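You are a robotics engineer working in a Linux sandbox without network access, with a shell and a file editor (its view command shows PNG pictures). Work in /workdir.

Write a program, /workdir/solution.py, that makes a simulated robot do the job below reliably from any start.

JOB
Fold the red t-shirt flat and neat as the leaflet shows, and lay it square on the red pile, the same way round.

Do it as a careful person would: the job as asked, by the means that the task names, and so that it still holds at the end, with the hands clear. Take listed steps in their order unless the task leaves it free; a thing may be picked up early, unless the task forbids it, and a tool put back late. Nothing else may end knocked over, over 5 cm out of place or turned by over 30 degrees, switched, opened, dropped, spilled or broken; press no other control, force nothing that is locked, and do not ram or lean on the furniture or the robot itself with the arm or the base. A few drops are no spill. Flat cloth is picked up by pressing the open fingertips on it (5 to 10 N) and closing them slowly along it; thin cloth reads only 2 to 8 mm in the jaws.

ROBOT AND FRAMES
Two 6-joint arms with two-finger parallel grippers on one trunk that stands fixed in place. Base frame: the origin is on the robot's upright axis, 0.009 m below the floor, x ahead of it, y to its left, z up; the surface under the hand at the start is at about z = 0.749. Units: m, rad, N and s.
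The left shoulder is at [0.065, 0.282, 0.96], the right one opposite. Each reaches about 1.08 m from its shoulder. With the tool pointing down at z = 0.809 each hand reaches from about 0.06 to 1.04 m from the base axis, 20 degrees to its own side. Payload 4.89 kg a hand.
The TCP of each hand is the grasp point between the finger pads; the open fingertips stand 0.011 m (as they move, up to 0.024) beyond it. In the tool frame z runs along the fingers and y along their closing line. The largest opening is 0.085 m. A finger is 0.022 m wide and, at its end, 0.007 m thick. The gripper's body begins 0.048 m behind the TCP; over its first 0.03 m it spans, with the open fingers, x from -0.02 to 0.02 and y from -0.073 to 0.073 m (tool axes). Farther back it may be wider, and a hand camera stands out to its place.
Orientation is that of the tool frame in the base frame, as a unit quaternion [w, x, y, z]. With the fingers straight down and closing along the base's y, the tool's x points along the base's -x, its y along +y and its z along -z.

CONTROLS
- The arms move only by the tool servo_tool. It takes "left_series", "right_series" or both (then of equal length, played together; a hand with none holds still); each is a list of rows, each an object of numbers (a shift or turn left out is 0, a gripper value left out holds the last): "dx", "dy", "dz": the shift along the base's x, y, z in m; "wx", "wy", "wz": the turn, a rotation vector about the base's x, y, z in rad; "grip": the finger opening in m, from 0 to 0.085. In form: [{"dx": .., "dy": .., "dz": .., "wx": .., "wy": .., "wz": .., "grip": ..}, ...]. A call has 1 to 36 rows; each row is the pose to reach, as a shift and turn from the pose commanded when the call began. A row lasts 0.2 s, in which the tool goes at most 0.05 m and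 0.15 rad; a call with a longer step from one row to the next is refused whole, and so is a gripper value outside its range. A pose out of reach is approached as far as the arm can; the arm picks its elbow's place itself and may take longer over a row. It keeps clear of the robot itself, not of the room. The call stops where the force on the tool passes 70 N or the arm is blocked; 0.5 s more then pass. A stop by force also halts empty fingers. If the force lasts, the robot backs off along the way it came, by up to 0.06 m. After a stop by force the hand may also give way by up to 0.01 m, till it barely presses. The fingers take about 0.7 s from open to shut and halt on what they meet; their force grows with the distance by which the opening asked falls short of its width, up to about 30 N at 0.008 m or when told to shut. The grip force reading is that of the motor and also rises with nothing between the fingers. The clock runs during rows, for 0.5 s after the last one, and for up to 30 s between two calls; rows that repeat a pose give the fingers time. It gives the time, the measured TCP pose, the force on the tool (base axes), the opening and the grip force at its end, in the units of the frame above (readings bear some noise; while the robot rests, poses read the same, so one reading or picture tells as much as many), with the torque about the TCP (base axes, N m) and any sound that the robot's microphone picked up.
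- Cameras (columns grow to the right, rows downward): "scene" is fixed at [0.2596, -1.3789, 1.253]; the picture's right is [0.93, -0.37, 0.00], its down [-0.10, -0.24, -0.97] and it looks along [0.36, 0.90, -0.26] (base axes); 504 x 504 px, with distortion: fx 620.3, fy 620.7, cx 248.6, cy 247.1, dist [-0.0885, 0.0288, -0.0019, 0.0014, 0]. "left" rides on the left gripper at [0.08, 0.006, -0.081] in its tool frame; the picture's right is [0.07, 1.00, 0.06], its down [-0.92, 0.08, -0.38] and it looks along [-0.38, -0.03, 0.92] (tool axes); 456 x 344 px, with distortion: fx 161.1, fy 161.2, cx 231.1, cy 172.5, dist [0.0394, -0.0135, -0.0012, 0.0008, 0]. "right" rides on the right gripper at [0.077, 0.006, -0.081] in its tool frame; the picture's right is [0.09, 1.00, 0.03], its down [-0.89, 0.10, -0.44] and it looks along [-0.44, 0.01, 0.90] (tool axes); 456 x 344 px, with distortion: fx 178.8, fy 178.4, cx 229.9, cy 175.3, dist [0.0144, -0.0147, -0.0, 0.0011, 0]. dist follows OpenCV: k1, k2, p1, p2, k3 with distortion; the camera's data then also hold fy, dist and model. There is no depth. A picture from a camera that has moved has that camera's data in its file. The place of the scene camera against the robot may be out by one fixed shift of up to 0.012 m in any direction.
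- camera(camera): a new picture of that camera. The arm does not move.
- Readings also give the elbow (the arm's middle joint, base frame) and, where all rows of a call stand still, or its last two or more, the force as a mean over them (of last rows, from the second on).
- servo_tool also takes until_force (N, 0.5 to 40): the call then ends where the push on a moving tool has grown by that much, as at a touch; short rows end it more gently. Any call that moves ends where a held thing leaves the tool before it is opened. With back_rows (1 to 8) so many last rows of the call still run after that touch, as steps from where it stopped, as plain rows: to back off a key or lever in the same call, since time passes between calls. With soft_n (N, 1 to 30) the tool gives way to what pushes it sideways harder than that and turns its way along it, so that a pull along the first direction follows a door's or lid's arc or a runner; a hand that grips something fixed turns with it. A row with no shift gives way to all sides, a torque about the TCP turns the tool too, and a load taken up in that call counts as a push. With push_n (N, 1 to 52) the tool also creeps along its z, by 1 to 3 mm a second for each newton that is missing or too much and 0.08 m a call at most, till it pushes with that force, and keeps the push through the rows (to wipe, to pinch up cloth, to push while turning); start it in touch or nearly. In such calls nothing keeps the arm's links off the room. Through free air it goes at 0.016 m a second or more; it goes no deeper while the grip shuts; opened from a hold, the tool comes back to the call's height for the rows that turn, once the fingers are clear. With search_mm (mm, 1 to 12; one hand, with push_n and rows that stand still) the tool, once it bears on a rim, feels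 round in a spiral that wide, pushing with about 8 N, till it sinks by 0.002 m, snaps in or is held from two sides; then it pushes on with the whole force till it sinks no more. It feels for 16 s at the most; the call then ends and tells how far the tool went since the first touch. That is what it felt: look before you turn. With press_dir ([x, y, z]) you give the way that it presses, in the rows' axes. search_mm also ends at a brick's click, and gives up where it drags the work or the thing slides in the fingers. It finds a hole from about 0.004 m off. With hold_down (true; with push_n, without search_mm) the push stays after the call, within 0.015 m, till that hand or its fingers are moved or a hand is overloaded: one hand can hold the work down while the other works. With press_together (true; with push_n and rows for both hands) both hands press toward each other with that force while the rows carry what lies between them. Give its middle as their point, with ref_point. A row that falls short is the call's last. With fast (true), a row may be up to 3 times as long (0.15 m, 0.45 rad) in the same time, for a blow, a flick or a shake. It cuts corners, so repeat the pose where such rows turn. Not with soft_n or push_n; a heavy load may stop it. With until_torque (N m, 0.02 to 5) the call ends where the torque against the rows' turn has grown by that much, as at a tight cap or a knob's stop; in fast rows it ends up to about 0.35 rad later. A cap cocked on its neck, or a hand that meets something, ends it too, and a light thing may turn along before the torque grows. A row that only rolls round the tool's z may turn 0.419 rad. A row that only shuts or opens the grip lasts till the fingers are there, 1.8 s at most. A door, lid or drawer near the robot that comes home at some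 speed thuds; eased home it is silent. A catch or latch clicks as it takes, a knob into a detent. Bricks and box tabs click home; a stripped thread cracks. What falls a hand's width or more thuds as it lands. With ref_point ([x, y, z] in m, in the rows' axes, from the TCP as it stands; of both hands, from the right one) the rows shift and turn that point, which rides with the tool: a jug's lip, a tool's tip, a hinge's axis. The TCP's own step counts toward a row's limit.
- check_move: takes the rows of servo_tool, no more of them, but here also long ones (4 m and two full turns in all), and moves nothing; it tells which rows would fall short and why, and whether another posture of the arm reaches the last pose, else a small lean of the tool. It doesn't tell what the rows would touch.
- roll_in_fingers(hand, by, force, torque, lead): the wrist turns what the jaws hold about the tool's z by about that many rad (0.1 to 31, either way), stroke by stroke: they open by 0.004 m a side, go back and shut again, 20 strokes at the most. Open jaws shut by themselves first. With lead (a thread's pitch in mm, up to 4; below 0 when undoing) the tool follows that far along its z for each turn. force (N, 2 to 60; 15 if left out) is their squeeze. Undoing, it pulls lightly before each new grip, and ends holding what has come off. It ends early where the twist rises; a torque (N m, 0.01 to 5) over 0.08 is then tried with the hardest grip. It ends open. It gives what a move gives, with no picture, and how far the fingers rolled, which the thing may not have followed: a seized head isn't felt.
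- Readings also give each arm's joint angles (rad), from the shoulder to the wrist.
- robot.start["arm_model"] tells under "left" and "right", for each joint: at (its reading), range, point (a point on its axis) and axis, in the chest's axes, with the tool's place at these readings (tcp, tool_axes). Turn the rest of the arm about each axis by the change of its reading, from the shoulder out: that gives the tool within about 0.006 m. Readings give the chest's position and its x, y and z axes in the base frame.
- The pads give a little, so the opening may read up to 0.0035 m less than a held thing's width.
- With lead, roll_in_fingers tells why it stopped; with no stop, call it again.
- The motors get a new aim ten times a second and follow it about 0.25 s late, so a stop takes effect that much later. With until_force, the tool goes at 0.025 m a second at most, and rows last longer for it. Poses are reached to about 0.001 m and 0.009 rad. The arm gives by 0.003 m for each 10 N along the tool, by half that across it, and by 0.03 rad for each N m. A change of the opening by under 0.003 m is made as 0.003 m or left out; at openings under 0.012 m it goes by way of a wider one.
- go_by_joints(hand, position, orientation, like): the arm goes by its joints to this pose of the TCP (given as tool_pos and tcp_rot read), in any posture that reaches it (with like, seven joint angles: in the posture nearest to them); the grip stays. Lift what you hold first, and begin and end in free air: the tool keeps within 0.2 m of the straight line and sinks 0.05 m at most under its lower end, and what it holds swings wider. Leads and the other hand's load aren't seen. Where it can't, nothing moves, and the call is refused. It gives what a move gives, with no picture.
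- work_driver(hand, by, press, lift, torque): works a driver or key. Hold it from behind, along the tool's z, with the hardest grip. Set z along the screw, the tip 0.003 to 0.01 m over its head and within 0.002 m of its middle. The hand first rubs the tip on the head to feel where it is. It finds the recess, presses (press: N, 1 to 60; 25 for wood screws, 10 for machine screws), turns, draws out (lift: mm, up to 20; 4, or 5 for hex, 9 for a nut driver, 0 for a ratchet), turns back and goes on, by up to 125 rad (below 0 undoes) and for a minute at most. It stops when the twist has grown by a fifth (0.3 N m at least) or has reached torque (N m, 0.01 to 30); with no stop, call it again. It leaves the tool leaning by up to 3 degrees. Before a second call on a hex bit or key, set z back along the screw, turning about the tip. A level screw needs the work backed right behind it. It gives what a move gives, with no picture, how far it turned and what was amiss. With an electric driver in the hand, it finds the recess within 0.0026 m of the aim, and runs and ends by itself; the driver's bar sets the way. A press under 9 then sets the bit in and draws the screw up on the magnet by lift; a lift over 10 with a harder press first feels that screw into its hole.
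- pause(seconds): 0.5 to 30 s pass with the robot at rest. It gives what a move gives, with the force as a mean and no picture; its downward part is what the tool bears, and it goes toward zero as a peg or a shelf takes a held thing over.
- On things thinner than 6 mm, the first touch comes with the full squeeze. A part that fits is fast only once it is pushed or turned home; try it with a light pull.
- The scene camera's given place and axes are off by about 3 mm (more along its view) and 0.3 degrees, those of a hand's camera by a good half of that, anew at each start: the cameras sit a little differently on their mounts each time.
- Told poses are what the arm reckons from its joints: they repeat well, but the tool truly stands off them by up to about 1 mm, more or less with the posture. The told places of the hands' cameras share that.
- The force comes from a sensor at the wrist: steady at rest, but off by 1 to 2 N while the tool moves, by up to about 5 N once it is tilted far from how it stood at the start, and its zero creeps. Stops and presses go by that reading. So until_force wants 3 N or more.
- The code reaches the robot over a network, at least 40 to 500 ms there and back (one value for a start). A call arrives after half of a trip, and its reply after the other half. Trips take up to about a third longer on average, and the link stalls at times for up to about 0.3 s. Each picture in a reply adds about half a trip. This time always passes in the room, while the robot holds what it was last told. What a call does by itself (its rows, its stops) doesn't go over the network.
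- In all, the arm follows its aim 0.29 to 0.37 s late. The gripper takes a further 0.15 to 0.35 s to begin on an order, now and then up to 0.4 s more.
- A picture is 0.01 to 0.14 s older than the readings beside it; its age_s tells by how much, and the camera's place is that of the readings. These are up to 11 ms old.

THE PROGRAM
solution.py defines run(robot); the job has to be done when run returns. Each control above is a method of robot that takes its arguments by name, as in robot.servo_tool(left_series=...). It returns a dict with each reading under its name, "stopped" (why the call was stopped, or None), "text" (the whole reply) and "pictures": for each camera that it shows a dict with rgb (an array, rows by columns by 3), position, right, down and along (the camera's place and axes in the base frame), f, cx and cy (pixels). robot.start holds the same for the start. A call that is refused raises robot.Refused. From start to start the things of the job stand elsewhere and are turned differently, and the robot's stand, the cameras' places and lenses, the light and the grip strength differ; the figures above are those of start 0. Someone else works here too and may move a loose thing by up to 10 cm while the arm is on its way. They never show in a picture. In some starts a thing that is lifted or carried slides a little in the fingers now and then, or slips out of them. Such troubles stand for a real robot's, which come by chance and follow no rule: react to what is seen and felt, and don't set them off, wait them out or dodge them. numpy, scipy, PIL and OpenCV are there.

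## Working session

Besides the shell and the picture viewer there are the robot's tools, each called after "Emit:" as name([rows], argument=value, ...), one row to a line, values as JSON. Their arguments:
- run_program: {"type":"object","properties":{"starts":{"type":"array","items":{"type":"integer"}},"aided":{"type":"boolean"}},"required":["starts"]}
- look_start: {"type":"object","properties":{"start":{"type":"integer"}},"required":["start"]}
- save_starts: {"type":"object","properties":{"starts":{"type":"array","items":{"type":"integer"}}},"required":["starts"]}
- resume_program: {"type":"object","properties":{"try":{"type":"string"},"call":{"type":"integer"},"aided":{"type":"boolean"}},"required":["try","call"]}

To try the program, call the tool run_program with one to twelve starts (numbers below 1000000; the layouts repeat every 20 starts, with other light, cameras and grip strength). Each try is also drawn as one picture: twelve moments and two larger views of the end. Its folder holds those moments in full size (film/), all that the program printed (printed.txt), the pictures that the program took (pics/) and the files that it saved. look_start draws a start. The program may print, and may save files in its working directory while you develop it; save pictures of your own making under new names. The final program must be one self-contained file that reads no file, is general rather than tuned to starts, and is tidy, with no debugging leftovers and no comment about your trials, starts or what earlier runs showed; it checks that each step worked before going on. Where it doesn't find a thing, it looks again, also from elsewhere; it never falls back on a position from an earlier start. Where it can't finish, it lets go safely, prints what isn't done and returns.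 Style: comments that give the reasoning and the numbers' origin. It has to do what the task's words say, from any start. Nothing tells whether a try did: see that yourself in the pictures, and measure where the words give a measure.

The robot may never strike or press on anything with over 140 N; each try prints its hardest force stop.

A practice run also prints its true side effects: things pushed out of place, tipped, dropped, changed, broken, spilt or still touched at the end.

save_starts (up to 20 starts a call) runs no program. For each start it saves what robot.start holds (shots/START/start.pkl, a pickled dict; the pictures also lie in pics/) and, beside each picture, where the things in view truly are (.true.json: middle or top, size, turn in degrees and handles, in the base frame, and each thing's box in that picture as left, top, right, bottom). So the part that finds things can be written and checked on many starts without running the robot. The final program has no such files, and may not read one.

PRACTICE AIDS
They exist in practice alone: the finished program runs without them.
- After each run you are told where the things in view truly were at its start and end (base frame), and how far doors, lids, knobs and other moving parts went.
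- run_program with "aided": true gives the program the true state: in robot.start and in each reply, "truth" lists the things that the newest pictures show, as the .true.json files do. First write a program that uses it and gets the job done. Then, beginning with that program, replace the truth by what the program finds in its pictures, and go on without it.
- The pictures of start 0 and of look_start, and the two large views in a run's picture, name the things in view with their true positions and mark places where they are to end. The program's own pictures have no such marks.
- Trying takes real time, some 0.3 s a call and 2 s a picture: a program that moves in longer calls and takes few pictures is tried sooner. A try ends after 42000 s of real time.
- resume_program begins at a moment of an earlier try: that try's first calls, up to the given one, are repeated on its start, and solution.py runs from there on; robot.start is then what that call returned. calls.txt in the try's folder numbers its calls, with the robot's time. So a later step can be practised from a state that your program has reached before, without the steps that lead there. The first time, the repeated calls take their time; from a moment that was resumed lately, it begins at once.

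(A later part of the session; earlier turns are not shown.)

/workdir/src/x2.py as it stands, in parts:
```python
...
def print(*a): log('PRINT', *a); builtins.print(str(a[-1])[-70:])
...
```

```bash
cd /workdir && cat roomview.py t4.py endnum.py off.py env.py mockall.sh lg.sh; grep -h '^pile' runs/034_*/log.txt | cut -c1-90 | head -30
```

```text
exec(open('/workdir/env.py').read())
def view(i,extra=None):
    r=room_of(i); pl=Planner(arms,r); im=np.full((420,560,3),255,'u1'); px=lambda q:np.stack([270-np.array(q)[...,1]*250,370-np.array(q)[...,0]*250],-1).round().astype('i4')
    g=lattice(np.arange(.1,1.3,.02),np.arange(-1.1,1.1,.02)).reshape(-1,2)
    for h,c,o in (('left',(255,120,120),0),('right',(120,120,255),2)):
        tr=np.array([[pose_at(p,r.z+.005,p-arms[h].base[:2])] for p in g]); ok=np.min([pl.choices(h,tr,(0,),t)[2].min(-1)[:,0] for t in (0,np.pi)],0)<100
        for q in px(g[ok]): cv2.circle(im,tuple(q+o),1,c,-1)
    for F,c in ((r.table,(0,0,0)),(r.leaflet,(0,150,0)),(r.pile,(200,0,0))): cv2.polylines(im,[px(F.corners())],True,c,2)
    for a in arms.values(): cv2.circle(im,tuple(px(a.base[:2])),8,(0,0,0),-1)
    cv2.circle(im,tuple(px(ROOMS[i]['heap'][0])),25,(200,0,0),2); cv2.putText(im,str(i),(5,20),0,.7,(0,0,0))
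    if extra: extra(im,px)
    return im
if __name__=='__main__': tools.save('v/a.png',tools.grid([view(int(i)) for i in sys.argv[1:]],3))
exec(open('/workdir/off.py').read())
job=job_of('034',419); H=job.hands
goals={'right':np.array([0.804,0.171,0.884,-0.013,0.867,-0.202]),'left':np.array([0.798,-0.148,0.884,-3.155,0.31,-0.055])}
for h in HANDS: H.pose[h]=H.home(h)
print(H.clearance(goals)); res=[]
for hs in itertools.product((.13,.34,.55),repeat=2):
  for styles in itertools.product(*[('direct','early','late')]*2):
    tracks={}
    for hand,style,height in zip(HANDS,styles,hs):
        leave,arrive=(raised(p,max(0,H.room.z+height-p[2])) for p in (H.pose[hand],goals[hand]))
        tracks[hand]=[leave,{'direct':(leave+arrive)/2,'early':arrive,'late':leave}[style],arrive,goals[hand]]
    rows={h:H.arms[h].drawn_in(p) for h,p in H.blend(tracks,.04).items()}; res.append((round(H.clearance(rows),3),hs,styles))
print(sorted(res)[::-1][:4])
def job_room(i):
    job=Job(R0); R=L('rooms.pkl')[i]; r=job.room; r.z=R['z']; r.table=Frame(*R['table'],TABLE_SIZE); r.leaflet=Frame(*R['leaflet'],LEAFLET_SIZE); r.pile=Frame(*R['pile'],(.226,.206)); r.pile_height=.06; return job
OVERHANG=.2
for i in (19,415,18,247):
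    job=job_room(i); r=job.room; P=job.scout.planner; print('room',i)
    for a in range(0,360,15):
        fs,_=r.places(OUTLINE,[r.table.angle+np.radians(a)]); c=P.step_costs(fs,lay_tracks,pressed=()); fs=fs[c<100]
        ov=[r.table.outside(f.world(OUTLINE[::6])).max() for f in fs]
        for k in np.argsort(ov)[:30]:
            f=fs[k]; l=P.plan(lay_tracks(f,r.z),pressed=())[0]
            if l<100:
                print('  ',a,'lay',round(l,1),'over',round(ov[k],3),f.centre,'single',[int(min(99,P.plan([t],turns=(0,.4,-.4,.8,-.8))[0])) for s in(1,-1) for t in side_tracks(f,r.z,s)],'both',[int(min(99,P.plan(side_tracks(f,r.z,s),turns=ASKEW)[0])) for s in(1,-1)]); break
exec(open('/workdir/off.py').read())
import re
for f in sorted(sum((glob.glob(g) for g in sys.argv[1:]),[])):
    pics,c,z,T=L(f); P=[t for t in T if t['name'].startswith('folded')]
    if not P: continue
    P=max(P,key=lambda t:t['centre'][2]); F=Frame(P['centre'][:2],np.radians(P['yaw']+90)); t=[t for t in T if t['name']=='red t-shirt'][0]
    mm=lambda v:str(np.rint(np.array(v)*1000).astype(int).tolist()).replace(' ','')
    lg=open(f[:-7]+'log.txt').read(); w=re.findall(r'w(0\.\d+)',[l for l in lg.split('\n') if '] put_on_pile' in l][-1])
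    print(f[5:-8].replace('_start','/'),'est',mm(F.local(c)),'mid',mm(F.local(np.array(t['centre']))),'neck',mm(F.local(np.array(t['neck']))),'hem',mm(F.local(np.array(t['own_corners'][:2]))),'top',mm(t['top_z']-P['foot_top_z'][1]),w)
print(t); print(P)
"""offline Job on saved pictures"""
import os,sys,pickle,glob
sys.path.insert(0,'/workdir'); import tools
exec(''.join(open(f'/workdir/src/{n}.py').read() for n in ('a_head','b_vision','c_arms','d_shirt','e_scout','f_moves','g_job')))
np.set_printoptions(precision=3,suppress=True,linewidth=200); log=print
L=lambda f:pickle.load(open(f,'rb'))
class R0: start=L('/workdir/shots/2/start.pkl'); Refused=KeyError
def job_of(run,st):
    job=Job(R0); d=f'/workdir/runs/{run}_start{st}'; r=job.room
    R=L(d+'/room.pkl') if os.path.exists(d+'/room.pkl') else L('/workdir/rooms.pkl')[int(st)]
    r.z=R['z']; r.table=Frame(*R['table'],TABLE_SIZE); r.leaflet=Frame(*R['leaflet'],LEAFLET_SIZE); r.pile=Frame(*R['pile'],(.23,.21)); r.pile_height=R.get('pile_height',.06); job.dir=d
    return job
def sight_of(job,k):
    S=L(f'{job.dir}/pk/{k:03d}.sight'); job.scout.shirt_at=S[1].mean(0); job.truth=S[3]; job.pics=[]
    for n in range(k,0,-2):
        f=glob.glob(f'{job.dir}/pk/{n:03d}_*.pkl')
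        if not f or len(job.pics)>=3 and not len(job.scout.shirt_in(job.pics)[1]): break
        job.pics.append(L(f[0]))
    return job.scout.shirt_in(job.pics)[0]
def all_sights(pattern):
    for f in sorted(glob.glob(pattern)):
        run,st=f.split('/')[1].split('_start'); job=job_of(run,st); k=int(os.path.basename(f)[:3]); yield f'{run}/{st}:{k}',job,sight_of(job,k)
import sys; sys.path.insert(0,"/workdir")
import pickle,sys,glob,tools,json
exec(''.join(open(f'/workdir/src/{n}.py').read() for n in ('a_head','b_vision','c_arms','d_shirt','e_scout','f_moves')))
np.set_printoptions(precision=3,suppress=True,linewidth=200)
S0=pickle.load(open('/workdir/shots/2/start.pkl','rb')); arms={h:Arm(h,S0) for h in HANDS}; ROOMS=pickle.load(open('/workdir/rooms.pkl','rb'))
L=lambda f:pickle.load(open(f,'rb'))
log=print
def room_of(i):
    R=ROOMS[i]; r=Room(); r.z=R['z']; r.table=Frame(*R['table'],TABLE_SIZE); r.leaflet=Frame(*R['leaflet'],LEAFLET_SIZE); r.pile=Frame(*R['pile'],(.23,.21)); r.pile_height=.06; return r
def why(pl,tracks,order,pressed=(0,)):
    for h,t in zip(order,tracks):
        for half in (0,np.pi):
            P,B,C=pl.choices(h,t,pressed,half); b,o,s=arms[h].shape(P[:,0])
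            print(h,half>0,'cost',C.min(-1).round(1),'over',o.round(2),'spare',s.round(2),'room',pl.room.gap(b).round(2))
export OMP_NUM_THREADS=1 OPENBLAS_NUM_THREADS=1; cd /workdir
echo "$@" | xargs -n1 -P2 sh -c 'timeout 500 python3 mock.py $0 > mk/$0.out 2>&1'
for i in "$@"; do tail -3 mk/$i.out | cut -c1-200; echo '   ' $(grep '>>' mk/m_start$i/log.txt | cut -d' ' -f2 | cut -c1-9) $(grep -m1 '^fit' mk/m_start$i/log.txt|cut -c18-); grep -h 'Trying\|Not done' mk/m_start$i/log.txt | sort | uniq -c | head -3|cut -c1-150; done
#!/bin/bash
# compact log: lg.sh run start
grep -v '^still\| press \| feel \|truth' runs/$1_start$2/log.txt | sed -E 's/ F\[[^]]*\]//g; s/ g[0-9.]+//g; s/ t=[0-9.]+//' | cut -c1-${3:-170}
pile 18 [ 0.678 -0.455] -18.9 [0.229 0.21 ] 0.0591 [([0.683, -0.454, 0.794], -19.0), ([0.6
pile 116 [ 0.678 -0.454] -19.4 [0.229 0.211] 0.0591 [([0.683, -0.454, 0.794], -19.0), ([0.
pile 123 [ 0.639 -0.377] -19.4 [0.229 0.21 ] 0.0591 [([0.644, -0.376, 0.794], -20.0), ([0.
pile 140 [ 0.63  -0.373] -19.2 [0.241 0.222] 0.0841 [([0.644, -0.376, 0.794], -20.0), ([0.
pile 145 [ 0.694 -0.391] -17.3 [0.241 0.222] 0.0841 [([0.709, -0.394, 0.794], -17.0), ([0.
pile 150 [ 0.664 -0.439] -24.9 [0.241 0.221] 0.0841 [([0.678, -0.444, 0.794], -25.0), ([0.
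pile 155 [ 0.683 -0.441] -23.8 [0.237 0.222] 0.0841 [([0.694, -0.446, 0.794], -23.0), ([0.
pile 22 [ 0.606 -0.435] 8.9 [0.226 0.207] 0.0611 []
pile 30 [ 0.61  -0.435] 8.7 [0.227 0.207] 0.0611 [([0.613, -0.433, 0.789], 9.0), ([0.62, -
pile 48 [ 0.609 -0.435] 8.5 [0.226 0.207] 0.0611 [([0.613, -0.433, 0.789], 9.0), ([0.62, -
pile 65 [ 0.609 -0.434] 8.5 [0.226 0.207] 0.0611 [([0.613, -0.433, 0.789], 9.0), ([0.62, -
pile 95 [ 0.61  -0.434] 8.1 [0.226 0.207] 0.0611 [([0.613, -0.433, 0.789], 9.0), ([0.62, -
pile 112 [ 0.609 -0.435] 8.5 [0.226 0.207] 0.0611 [([0.613, -0.433, 0.789], 9.0), ([0.62, 
pile 128 [ 0.61  -0.434] 8.1 [0.226 0.207] 0.0611 [([0.613, -0.433, 0.789], 9.0), ([0.62, 
pile 130 [ 0.609 -0.435] 8.5 [0.226 0.207] 0.0611 [([0.613, -0.433, 0.789], 9.0), ([0.62, 
pile 18 [ 0.501 -0.547] -9.2 [0.225 0.206] 0.0606 [([0.499, -0.547, 0.791], -9.0), ([0.501
pile 99 [ 0.501 -0.547] -9.2 [0.225 0.207] 0.0606 [([0.499, -0.547, 0.791], -9.0), ([0.501
pile 118 [ 0.501 -0.547] -9.2 [0.225 0.207] 0.0606 [([0.499, -0.547, 0.791], -9.0), ([0.50
pile 136 [ 0.501 -0.547] -9.0 [0.225 0.206] 0.0606 [([0.499, -0.547, 0.791], -9.0), ([0.50
pile 18 [ 0.657 -0.318] -12.7 [0.228 0.207] 0.0586 [([0.658, -0.318, 0.798], -13.0), ([0.6
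pile 26 [ 0.657 -0.318] -13.7 [0.226 0.208] 0.0586 [([0.658, -0.318, 0.798], -13.0), ([0.6
pile 45 [ 0.658 -0.317] -13.7 [0.226 0.208] 0.0586 [([0.658, -0.318, 0.798], -13.0), ([0.6
pile 109 [ 0.657 -0.318] -13.0 [0.226 0.207] 0.0586 [([0.658, -0.318, 0.798], -13.0), ([0.
pile 168 [ 0.657 -0.318] -13.3 [0.226 0.207] 0.0586 [([0.658, -0.318, 0.798], -13.0), ([0.
pile 184 [ 0.657 -0.317] -13.3 [0.226 0.207] 0.0586 [([0.658, -0.318, 0.798], -13.0), ([0.
pile 18 [ 0.51  -0.225] -32.8 [0.223 0.21 ] 0.0599 [([0.51, -0.225, 0.802], -31.0), ([0.50
pile 114 [ 0.51  -0.224] -32.8 [0.223 0.21 ] 0.0599 [([0.51, -0.225, 0.802], -31.0), ([0.5
pile 18 [ 0.565 -0.518] 10.4 [0.224 0.207] 0.0628 [([0.567, -0.519, 0.791], 11.0), ([0.573
pile 99 [ 0.565 -0.518] 10.7 [0.225 0.206] 0.0628 [([0.567, -0.519, 0.791], 11.0), ([0.573
pile 18 [ 0.46  -0.548] -8.5 [0.227 0.208] 0.061 [([0.46, -0.551, 0.798], -9.0), ([0.461, 
```

```bash
cd /workdir && cat mock.py; python3 endnum.py 'runs/034_*/end.mvs' | cut -c1-220
```

```text
"""kinematic stand-in for the robot: python3 mock.py ROOM [START]"""
import sys,os,pickle,time
i=int(sys.argv[1]); st=sys.argv[2] if len(sys.argv)>2 else str(i)
R=pickle.load(open('/workdir/rooms.pkl','rb'))[i]; S0=pickle.load(open('/workdir/shots/2/start.pkl','rb'))
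d=f'/workdir/mk/m_start{st}'; os.system(f'rm -rf {d}'); os.makedirs(d); os.chdir(d)
exec(compile(open('/workdir/solution.py').read(),'/workdir/solution.py','exec'))
SEEN=set()
def pf(p,R,y):
    q=pose_from(p,R); q[3]=y+wrap(q[3]-y); return q
def warn(*a):
    f=sys._getframe(2); n=[]
    while f: n.append(f.f_code.co_name); f=f.f_back
    k=(a[0],*[x for x in n if x not in('servo_tool','play','follow','g')][:3])
    if k not in SEEN: SEEN.add(k); builtins.print(*a,*k[1:])
class Mock:
    class Refused(Exception): pass
    def __init__(s):
        s.start=S0; s.p={h:np.array(S0[h+'_tool_pos']) for h in HANDS}; s.R={h:Rotation.from_quat(np.roll(S0[h+'_tcp_rot'],-1)).as_matrix() for h in HANDS}
        s.w={h:.085 for h in HANDS}; s.f={h:0 for h in HANDS}; s.t=0; s.awake=0; s.hold={}; s.arms={h:Arm(h,S0) for h in HANDS}; s.yaw={h:0 for h in HANDS}
        g=lattice(np.arange(-.3,.3,.003),np.arange(-.3,.3,.003)).reshape(-1,2); poly=OUTLINE[::4].astype('f4')
        s.M=g[[cv2.pointPolygonTest(poly,tuple(q),False)>0 for q in g]]
        v=TOP-s.M[:,0]; s.pr=(v>.103)&(np.abs(s.M[:,1])<(0.2-v)*.44)|(np.abs(v-.235)<.014)&(np.abs(s.M[:,1])<.063); s.up=np.ones(len(s.M),bool); s.lay=np.zeros(len(s.M))
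        s.X=Frame(R['heap'][0],R['heap'][1]-np.pi/2).world(s.M*[.3,.42]); s.heap=True; s.up[:]=False
        s.table=Frame(*R['table'],TABLE_SIZE); s.pile=Frame(*R['pile'],(.228,.205)); s.z=R['z']
    def tip(s,h): return s.p[h]+.024*s.R[h][:,2]
    def floor(s,h):
        t=s.tip(h); Rm=np.abs(s.R[h][2]); b=s.z+.06*(s.pile.outside(t)<-.02); on=np.linalg.norm(s.X-t[:2],axis=1).min()<.02
        return b+max(.006*on-Rm[1]*s.w[h]/2,Rm[1]*(s.w[h]/2+.007))+.011*Rm[0]-tip_rise(s.w[h])
    def reply(s,stopped=None):
        r={'time':round(s.t,1),'stopped':stopped,'text':''}
        for h in HANDS: r.update({h+'_tool_pos':s.p[h].round(4).tolist(),h+'_tcp_rot':np.roll(Rotation.from_matrix(s.R[h]).as_quat(),1).tolist(),h+'_ft_force':[0,0,s.f[h]],h+'_torque':[0,0,0],h+'_width':.0065 if h in s.hold else round(s.w[h],4),h+'_finger_force':20})
        return r
    def servo_tool(s,left_series=None,right_series=None,fast=False,until_force=None,push_n=None,**k):
        ser={h:x for h,x in (('left',left_series),('right',right_series)) if x}; p0=dict(s.p); R0=dict(s.R); n=len(next(iter(ser.values()))); assert n<=36
        t0={h:s.tip(h) for h in ser}; stop=None; T=s.t
        for j in range(n):
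            s.t+=.2
            for h,rows in ser.items():
                r=rows[j]; p=p0[h]+[r.get(c,0) for c in('dx','dy','dz')]; Rm=Rotation.from_rotvec([r.get(c,0) for c in('wx','wy','wz')]).as_matrix()@R0[h]
                m=3 if fast else 1
                if np.linalg.norm(p-s.p[h])>.05*m+.01*bool(push_n) or Rotation.from_matrix(Rm@s.R[h].T).magnitude()>.15*m: raise s.Refused(f'row {j} too long {np.linalg.norm(p-s.p[h])} {Rotation.from_matrix(Rm@s.R[h].T).magnitude()}')
                s.p[h],s.R[h]=p,Rm; s.w[h]=r.get('grip',s.w[h]); assert 0<=s.w[h]<=.085
                if s.tip(h)[2]<s.z+.02 and -.02<s.pile.outside(s.tip(h))<.015:
                    l=s.pile.local(s.tip(h)); ax=np.abs(l).argmax(); mv=-np.sign(l[ax])*s.pile.axes[ax]*(.015-s.pile.outside(s.tip(h))); s.pile.centre+=mv; s.X+=mv
                pen=s.floor(h)-s.tip(h)[2]; s.f[h]=0
                if push_n and s.w[h]>.06 and np.linalg.norm((s.tip(h)-t0[h])[:2])>.005: pen=0
                if push_n or pen>0:
                    s.f[h]=7; s.p[h]=p+[0,0,pen]
                    if until_force: stop='as much as was asked'
                    elif pen>.004 and not push_n: warn('  !! pressed',h,round(pen,3))
            P={h:pf(s.p[h],s.R[h],s.yaw[h]) for h in HANDS}; s.yaw={h:P[h][3] for h in HANDS}; sh={h:s.arms[h].shape(P[h]) for h in HANDS}
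            for h in ser:
                if sh[h][1]>.008 or sh[h][2]<-.04: warn('  !! reach',h,j,P[h].round(2),sh[h][1].round(3),sh[h][2].round(3))
            if gap_between(sh['left'][0],sh['right'][0])<-.01: warn('  !! arms',j,gap_between(sh['left'][0],sh['right'][0]).round(3))
            for h in ser:
                dist=np.linalg.norm(s.X-s.tip(h)[:2],axis=1)
                if s.w[h]<.002 and h not in s.hold and s.f[h] and dist.min()<.01: s.hold[h]=None; s.top=0; s.trail=[]
                if h in s.hold and push_n: s.hold[h]=(s.tip(h)[:2],P[h][3])
            if s.hold:
                mid=np.mean([s.tip(h) for h in s.hold],0); s.top=max(s.top,mid[2]-s.z); s.trail.append(mid)
                if until_force and len(s.hold)==2 and np.linalg.norm(s.tip('left')-s.tip('right'))>.46: stop='as much as was asked'
                if all(s.w[h]>.01 for h in s.hold): s.release()
            if stop: break
        s.t+=.7
        if push_n and all(s.w[h]>.06 for h in ser):
            a=np.mean([t0[h] for h in ser],0)[:2]; b=np.mean([s.tip(h) for h in ser],0)[:2]; h=list(ser)[0]
            if s.pile.outside(a)<0: s.pile.centre+=b-a
            else: s.X=Frame(b,wrap(s.yaw[h]-pf(p0[h],R0[h],0)[3])).world(s.X-a)
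        if s.hold or push_n or (not until_force and min(min(s.tip(h)[2],t0[h][2]) for h in ser)<s.z+.04): s.awake+=s.t-T
        return s.reply(stop)
    def release(s):
        A=np.array([v[0] for v in s.hold.values()]); B=np.array([s.tip(h)[:2] for h in s.hold]); tr=np.array(s.trail); a,b=A.mean(0),B.mean(0)
        if s.top>.3:
            back=unit(tr[np.flatnonzero(tr[:,2]>s.z+.2)[-1],:2]-b)
            if s.pile.outside(b)<0:
                u=unit(s.X.mean(0)-a); s.X=Frame(b,angle_of(back)).world(Frame(a,angle_of(u)).local(s.X)*[1,-1]); s.up=~s.up; s.lay=-s.lay
            elif s.heap:
                l=unit(s.tip('left')[:2]-s.tip('right')[:2]); v=TOP-.16-s.M[:,0]; s.X=b+np.abs(v)[:,None]*back+s.M[:,1:]*l*.95
                s.up=(v<0)^(left_of(back)@l<0); s.lay=s.up*1.; s.heap=False
            else:
                l0=unit(A[0]-A[1]); u=left_of(l0); u*=np.sign((s.X.mean(0)-a)@u); l1=unit(B[0]-B[1]); k=np.linalg.norm(s.X-A[0],axis=1).argmin()
                s.up[:]=s.up[k]^((left_of(u)@l0)*(left_of(back)@l1)<0); s.lay[:]=0
                s.X=b+(s.M[:,:1]+TOP-.025)*back+s.M[:,1:]*np.sign(s.M[k,1])*l1
        elif s.top<.035: s.X=s.X+b-a
        else:
            u=unit(b-a); e=(s.X-(a+b)/2)@u; m=e<0; s.X[m]-=2*e[m,None]*u; s.up[m]=~s.up[m]; s.lay[m]=2*s.lay.max()+1-s.lay[m]
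        s.hold={}
    def camera(s,camera):
        s.t+=.3
        h=camera if camera in HANDS else 'left'; p=dict(S0['pictures'][h]); R0=Rotation.from_quat(np.roll(S0[h+'_tcp_rot'],-1)).as_matrix(); D=s.R[h]@R0.T
        p['position']=s.p[h]+D@(np.array(p['position'])-S0[h+'_tool_pos']); p['dist']=[0]*5; p['fy']=p['f']
        for k in('right','down','along'): p[k]=D@p[k]
        u,v=np.meshgrid(np.arange(456),np.arange(344)); ray=((u-p['cx'])/p['f'])[...,None]*p['right']+((v-p['cy'])/p['f'])[...,None]*p['down']+p['along']
        hit=lambda z:(p['position']+ray*((z-p['position'][2])/np.minimum(ray[...,2:],-1e-3)))[...,:2]
        im=np.full((344,456,3),130,'u1'); q=hit(s.z+.055); im[s.pile.outside(q)<0]=(170,50,50); l=s.pile.local(q); vv=.114-l[...,0]; im[(vv>.103)&(np.abs(l[...,1])<(.2-vv)*.44)]=(230,200,80)
        tex=np.zeros((600,600),'u1'); o=np.argsort(s.lay,kind='stable'); c=np.rint((s.X[o]+[0,1.2])/.004).astype(int); tex[c[:,1],c[:,0]]=1+((s.pr&s.up)*(1+(TOP-s.M[:,0]>.21)))[o]
        q=((hit(s.z+(.07 if s.pile.outside(s.X.mean(0))<0 else .004))+[0,1.2])/.004).astype('f4'); t=cv2.remap(cv2.medianBlur(tex,3),q,None,cv2.INTER_NEAREST); im[t==1]=(170,50,50); im[t==2]=(230,200,80); im[t==3]=(230,225,225)
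        p['rgb']=im; return dict(s.reply(),pictures={camera:p})
def survey(self):
    r=self.room; r.z=R['z']; r.table=Frame(*R['table'],TABLE_SIZE); r.leaflet=Frame(*R['leaflet'],LEAFLET_SIZE); r.pile=Frame(*R['pile'],(.23,.21)); r.pile_height=.06; self.shirt_at=np.array(R['heap'][0]); self.measure_pile()
Scout.survey=survey
REC=[]
_play=Hands.play
def play(self,rows,grip=None,**o):
    r=_play(self,rows,grip,**o); REC.append((sys._getframe(1).f_code.co_name+'/'+sys._getframe(2).f_code.co_name,{h:(np.array([self.pose[h]]) if 'until_force' in o else v) for h,v in rows.items()},self.width('right'))); return r
Hands.play=play
m=Mock(); t0=time.time(); print=log
run(m); builtins.print('room',i,'sim',round(m.t),'awake',round(m.awake),'cpu',round(time.time()-t0),'on pile',m.pile.local(m.X).min(0).round(3),m.pile.local(m.X).max(0).round(3))
pickle.dump(REC,open('rec.pkl','wb'))
034/400 est [-12,0] mid [-18,0] neck [108,-4] hem [[104,47],[78,-57]] top 41 ['0.0076', '0.0076']
034/401 est [-4,-1] mid [-14,-2] neck [109,9] hem [[97,28],[88,-44]] top 31 ['0.0067', '0.0073']
034/402 est [2,0] mid [-6,-1] neck [114,-14] hem [[105,36],[101,-62]] top 36 ['0.0044', '0.0065']
034/406 est [-1,0] mid [-7,2] neck [117,0] hem [[109,40],[104,-63]] top 35 ['0.0059', '0.0059']
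034/410 est [0,0] mid [-9,3] neck [110,-9] hem [[111,38],[111,-51]] top 34 ['0.0071', '0.0071']
034/411 est [-2,2] mid [-5,0] neck [112,-14] hem [[117,61],[99,-50]] top 38 ['0.0059', '0.0059']
034/412 est [0,3] mid [-10,-3] neck [109,-4] hem [[99,54],[92,-50]] top 37 ['0.0064', '0.0053']
034/413 est [-3,1] mid [-23,1] neck [97,-8] hem [[92,46],[90,-44]] top 36 ['0.0077', '0.0067']
034/416 est [0,-3] mid [-4,1] neck [120,8] hem [[101,47],[95,-36]] top 36 ['0.0053', '0.0059']
034/417 est [-1,-3] mid [-15,-4] neck [110,1] hem [[117,53],[72,-64]] top 36 ['0.0064', '0.0061']
{'name': 'red t-shirt', 'centre': [0.567, -0.444, 0.823], 'corners': [[0.449, -0.528, 0.83], [0.658, -0.556, 0.82], [0.711, -0.372, 0.82], [0.49, -0.329, 0.831]], 'top_z': 0.845, 'own_corners': [[0.706, -0.411, 0.813], [
{'name': 'folded red t-shirt', 'centre': [0.582, -0.443, 0.798], 'size': [0.215, 0.244, 0.021], 'yaw': -100.0, 'tilt': 0, 'foot_top_z': [0.788, 0.809]}
```

```bash
cd /workdir && python3 - <<'E'
import pickle
R=pickle.load(open('rooms.pkl','rb')); print(len(R)); print(sorted(R)[:200])
E
cat stands.py; python3 roomview.py 19 415 18 247 201 0
```

```text
187
[0, 1, 2, 3, 4, 5, 6, 7, 8, 9, 10, 11, 12, 13, 14, 15, 16, 17, 18, 19, 22, 24, 27, 28, 32, 36, 38, 39, 42, 62, 82, 102, 122, 200, 201, 202, 203, 204, 205, 206, 207, 208, 209, 210, 211, 212, 213, 214, 215, 216, 217, 218, 219, 220, 221, 222, 223, 224, 225, 226, 227, 228, 229, 230, 231, 232, 233, 234, 235, 236, 237, 238, 239, 240, 241, 242, 243, 244, 245, 246, 247, 248, 249, 250, 251, 252, 253, 254, 255, 256, 257, 258, 259, 300, 301, 302, 303, 304, 305, 306, 307, 308, 309, 310, 311, 312, 313, 314, 315, 316, 317, 318, 319, 400, 401, 402, 406, 410, 411, 412, 413, 415, 416, 417, 419, 500, 501, 502, 503, 504, 505, 506, 507, 508, 509, 510, 511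, 512, 513, 514, 515, 516, 517, 518, 519, 520, 521, 522, 523, 524, 525, 526, 527, 528, 529, 530, 531, 532, 533, 534, 535, 536, 537, 538, 539, 540, 541, 542, 543, 544, 545, 546, 547, 548, 549, 550, 551, 552, 553, 554, 555, 556, 557, 558, 559, 1019, 500003]
import json,glob,sys,os,numpy as np
rows=[]
for s in sorted(map(int,os.listdir('/workdir/shots'))):
    T={}
    for f in glob.glob(f'/workdir/shots/{s}/pics/*.true.json'):
        d=json.load(open(f)); d=d if isinstance(d,list) else d.get('things',d)
        for t in d:
            if 'shirt' in t['name']: T[t['name']]=t
    h=T.get('red t-shirt'); p=T.get('folded red t-shirt')
    rows.append((s,h and h['centre'][:2],p and p['centre'][:2],p and p['yaw']))
print(len(rows))
for r in rows:
    if not r[1] or r[1][0]>float(sys.argv[1]): print(r[0]%20,r)
print(np.histogram([r[1][0] for r in rows if r[1]],np.arange(.45,1.06,.05)))
```

View /workdir/v/a.png

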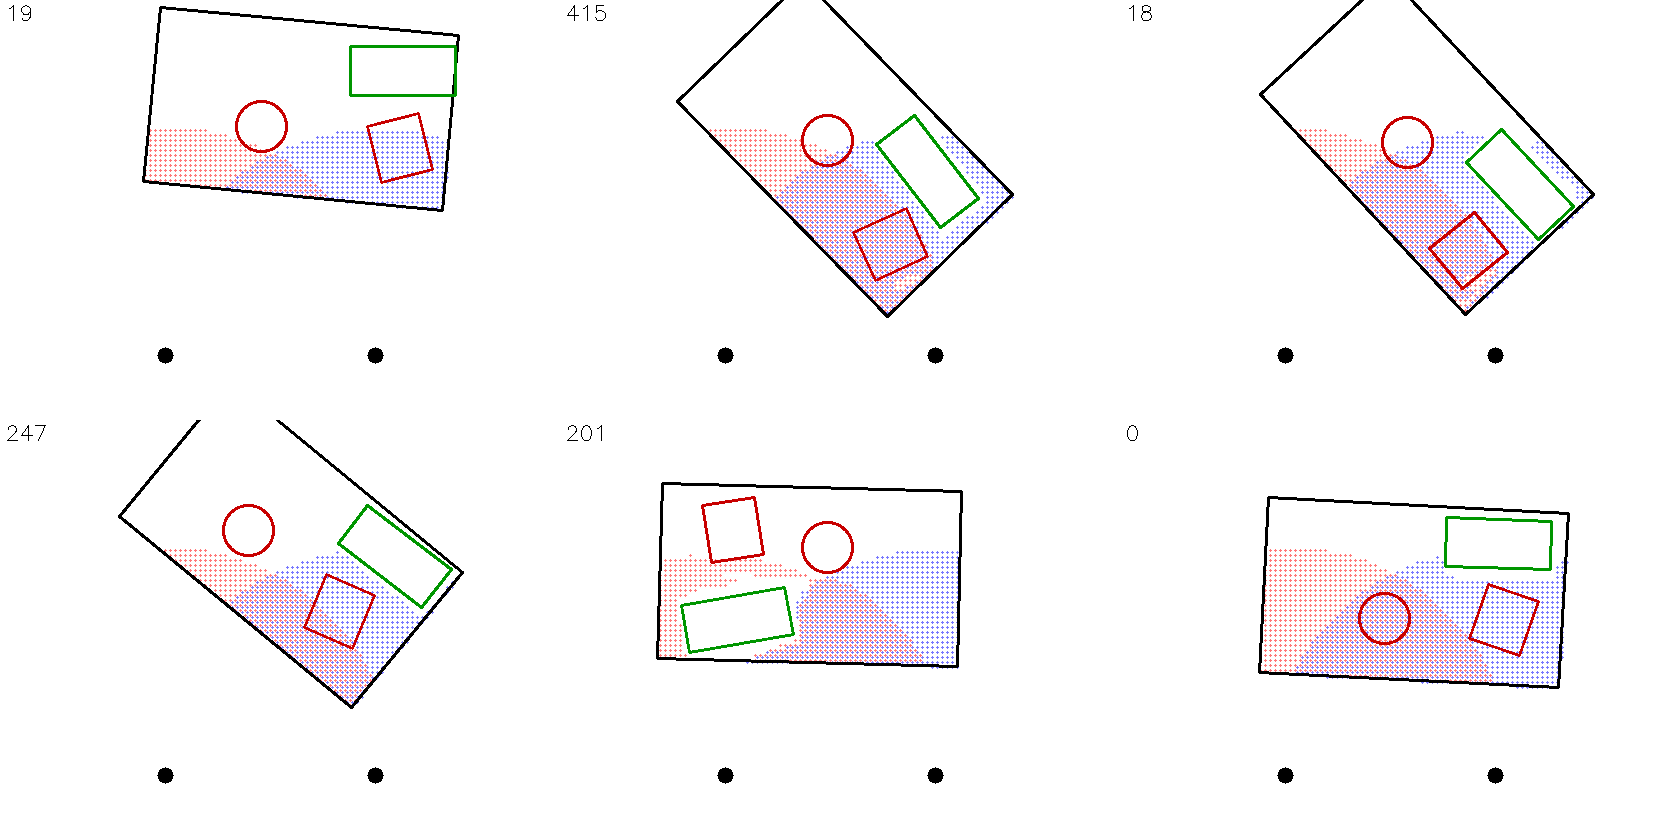

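```bash
cd /workdir && cat sights.py; for s in 415 419; do grep '^>>\|^fit\|^slide\|PRINT\|^sight' runs/034_start$s/log.txt | cut -c1-110 | head -60; done; python3 sights.py 7 0.42 0.003 'runs/034_start415/pk/*.sight' 'runs/034_start419/pk/*.sight'
```

```text
"""sights.py cols half res 'glob of .sight' : top views (x up, y left)"""
import sys,glob,pickle,os,tools,numpy as np,cv2
n,half,res=int(sys.argv[1]),float(sys.argv[2]),float(sys.argv[3]); ims=[]
for g in sys.argv[4:]:
  for f in sorted(glob.glob(g)):
    z,rim,pr,t=pickle.load(open(f,'rb'))[:4]; k=int(os.path.basename(f)[:3]); c=(rim.max(0)+rim.min(0))/2
    ps=[pickle.load(open(q,'rb')) for q in sorted(glob.glob(os.path.dirname(f)+'/*.pkl')) if k-3<=int(os.path.basename(q)[:3])<=k]
    A=dict(x0=c[0]-half,x1=c[0]+half,y0=c[1]-half,y1=c[1]+half,res=res)
    def hid(p): return 1-tools.ortho(p,z+.005,rgb=1-p['hidden'],**A)
    ps.sort(key=lambda p:hid(p).mean()); im=tools.ortho(ps[0],z+.005,**A)
    if len(ps)>1: h=hid(ps[0])>0; im[h]=tools.ortho(ps[1],z+.005,**A)[h]
    px=lambda q:np.stack([(A['y1']-np.array(q)[...,1])/res,(A['x1']-np.array(q)[...,0])/res],-1).round().astype(int)
    for q in px(rim[::4]): cv2.circle(im,tuple(q),0,(0,255,0))
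    if t:
        for j,q in enumerate(t['own_corners']+[t['neck']]): cv2.circle(im,tuple(px(q)),2,(0,0,255),-1); cv2.putText(im,'0123n'[j],tuple(px(q)+3),0,.4,(255,255,255))
    cv2.putText(im,f.split('start')[-1].replace('pk/','')[:-6]+(f" top {1000*(t['top_z']-z):.0f}" if t else ''),(3,14),0,.5,(255,255,0),1); ims.append(im)
tools.save('v/a.png',tools.grid(ims,n))
sight 24 [0.926 0.013] 0.0287
>> shake_out cpu=9
sight 40 [ 0.837 -0.085] 0.0661
>> lay_by_hem cpu=11
sight 55 [0.816 0.09 ] 0.0776
fit [0.486 0.207] 0.183 [0.878 0.15 ] 246.6
>> shake_out cpu=14
>> fetch cpu=14
>> bring_within_reach cpu=14
slide [0. 0.] 0.0 [0.078 0.276] -21.0
sight 70 [0.864 0.093] 0.0803
fit [0.486 0.207] 0.172 [0.923 0.129] 237.4
>> shake_out cpu=16
sight 87 [0.797 0.003] 0.1236
>> lay_by_hem cpu=18
sight 102 [0.78  0.057] 0.153
fit [0.486 0.527] 0.013 [0.771 0.058] 252.8
fit [0.486 0.367] 0.076 [0.844 0.033] 253.2
fit [0.486 0.367] 0.059 [0.733 0.084] 238.8
>> fold_side cpu=21
sight 116 [0.783 0.076] 0.1222
fit [0.486 0.367] 0.044 [0.816 0.071] 263.9
fit [0.486 0.367] 0.025 [0.743 0.08 ] 264.9
>> fold_side cpu=22
sight 130 [0.764 0.1  ] 0.0937
fit [0.486 0.207] 0.072 [0.748 0.087] 253.9
>> shake_out cpu=23
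sight 146 [ 0.823 -0.02 ] 0.1008
>> lay_by_hem cpu=25
sight 161 [0.772 0.01 ] 0.1611
fit [0.486 0.527] 0.094 [0.751 0.038] 125.8
fit [0.486 0.367] 0.152 [ 0.7   -0.019] 135.3
fit [0.486 0.367] 0.161 [0.8   0.085] 136.6
>> lay_by_hem cpu=27
sight 176 [0.788 0.067] 0.1551
fit [0.486 0.527] 0.037 [0.788 0.082] 258.8
fit [0.486 0.367] 0.077 [0.86  0.052] 259.6
fit [0.486 0.367] 0.115 [0.734 0.119] 234.0
>> shake_out cpu=30
sight 193 [ 0.831 -0.024] 0.0949
>> shake_out cpu=31
sight 210 [0.79  0.004] 0.1221
>> lay_by_hem cpu=33
sight 225 [0.775 0.051] 0.1634
fit [0.486 0.527] 0.014 [0.774 0.055] 252.8
fit [0.486 0.367] 0.084 [0.85  0.032] 253.8
fit [0.486 0.367] 0.115 [0.721 0.087] 232.3
>> fold_side cpu=36
sight 239 [0.792 0.062] 0.1236
fit [0.486 0.367] 0.043 [0.825 0.052] 263.1
fit [0.486 0.367] 0.021 [0.75  0.068] 262.4
>> fold_side cpu=37
>> bring_within_reach cpu=37
slide [0.75  0.068] 262.0 [0.761 0.021] 309.0
sight 253 [0.791 0.044] 0.1213
fit [0.486 0.367] 0.049 [0.813 0.077] 308.7
fit [0.486 0.367] 0.053 [0.756 0.026] 308.0
>> lay_by_hem cpu=42
sight 268 [0.781 0.06 ] 0.1611
fit [0.486 0.527] 0.01 [0.777 0.067] 254.5
sight 24 [0.984 0.037] 0.0301
>> shake_out cpu=7
sight 40 [0.969 0.04 ] 0.1172
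>> lay_by_hem cpu=12
sight 55 [0.879 0.041] 0.1391
fit [0.486 0.527] 0.015 [0.841 0.044] 173.0
fit [0.486 0.367] 0.073 [ 0.833 -0.029] 173.6
fit [0.486 0.367] 0.075 [0.85  0.117] 173.0
>> fold_side cpu=15
sight 69 [0.886 0.074] 0.1109
fit [0.486 0.367] 0.009 [0.844 0.038] 173.0
fit [0.486 0.367] 0.039 [0.853 0.111] 173.9
fit [0.486 0.207] 0.077 [0.846 0.038] 173.1
>> fold_side cpu=16
>> bring_within_reach cpu=16
slide [0.844 0.038] 173.0 [0.959 0.046] 278.0
sight 83 [0.911 0.048] 0.1234
fit [0.486 0.367] 0.035 [0.946 0.032] 267.5
fit [0.486 0.367] 0.046 [0.879 0.031] 270.8
>> shake_out cpu=22
sight 99 [ 1.017 -0.012] 0.0885
>> shake_out cpu=25
sight 115 [0.913 0.05 ] 0.1448
>> lay_by_hem cpu=31
>> fetch cpu=33
>> bring_within_reach cpu=33
slide [0. 0.] 0.0 [ 0.836 -0.869] 77.0
sight 128 [ 0.969 -0.004] 0.1258
>> lay_by_hem cpu=43
sight 143 [0.882 0.047] 0.1417
fit [0.486 0.527] 0.014 [0.846 0.051] 173.0
fit [0.486 0.367] 0.076 [ 0.837 -0.024] 173.8
fit [0.486 0.367] 0.073 [0.855 0.122] 174.1
>> fold_side cpu=45
sight 157 [0.885 0.09 ] 0.1079
fit [0.486 0.367] 0.021 [0.847 0.052] 174.2
fit [0.486 0.367] 0.034 [0.855 0.128] 174.0
fit [0.486 0.207] 0.062 [0.862 0.081] 188.4
>> fold_side cpu=47
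>> bring_within_reach cpu=47
slide [0.847 0.052] 174.0 [0.959 0.047] 279.0
sight 171 [0.901 0.05 ] 0.1103
fit [0.486 0.367] 0.053 [0.924 0.021] 263.6
fit [0.486 0.367] 0.064 [0.861 0.025] 268.6
fit [0.486 0.207] 0.079 [0.886 0.034] 276.5
>> shake_out cpu=52
sight 187 [ 1.028 -0.02 ] 0.0845
>> shake_out cpu=55
>> fetch cpu=55
>> bring_within_reach cpu=55
slide [0. 0.] 0.0 [ 0.17  -0.586] 35.0
sight 201 [ 1.008 -0.017] 0.0773
>> shake_out cpu=57
sight 217 [ 0.968 -0.003] 0.1231
>> lay_by_hem cpu=60
>> fetch cpu=62
>> bring_within_reach cpu=62
slide [0. 0.] 0.0 [ 0.358 -0.727] 49.0
sight 231 [ 0.983 -0.011] 0.1106
>> lay_by_hem cpu=74
```

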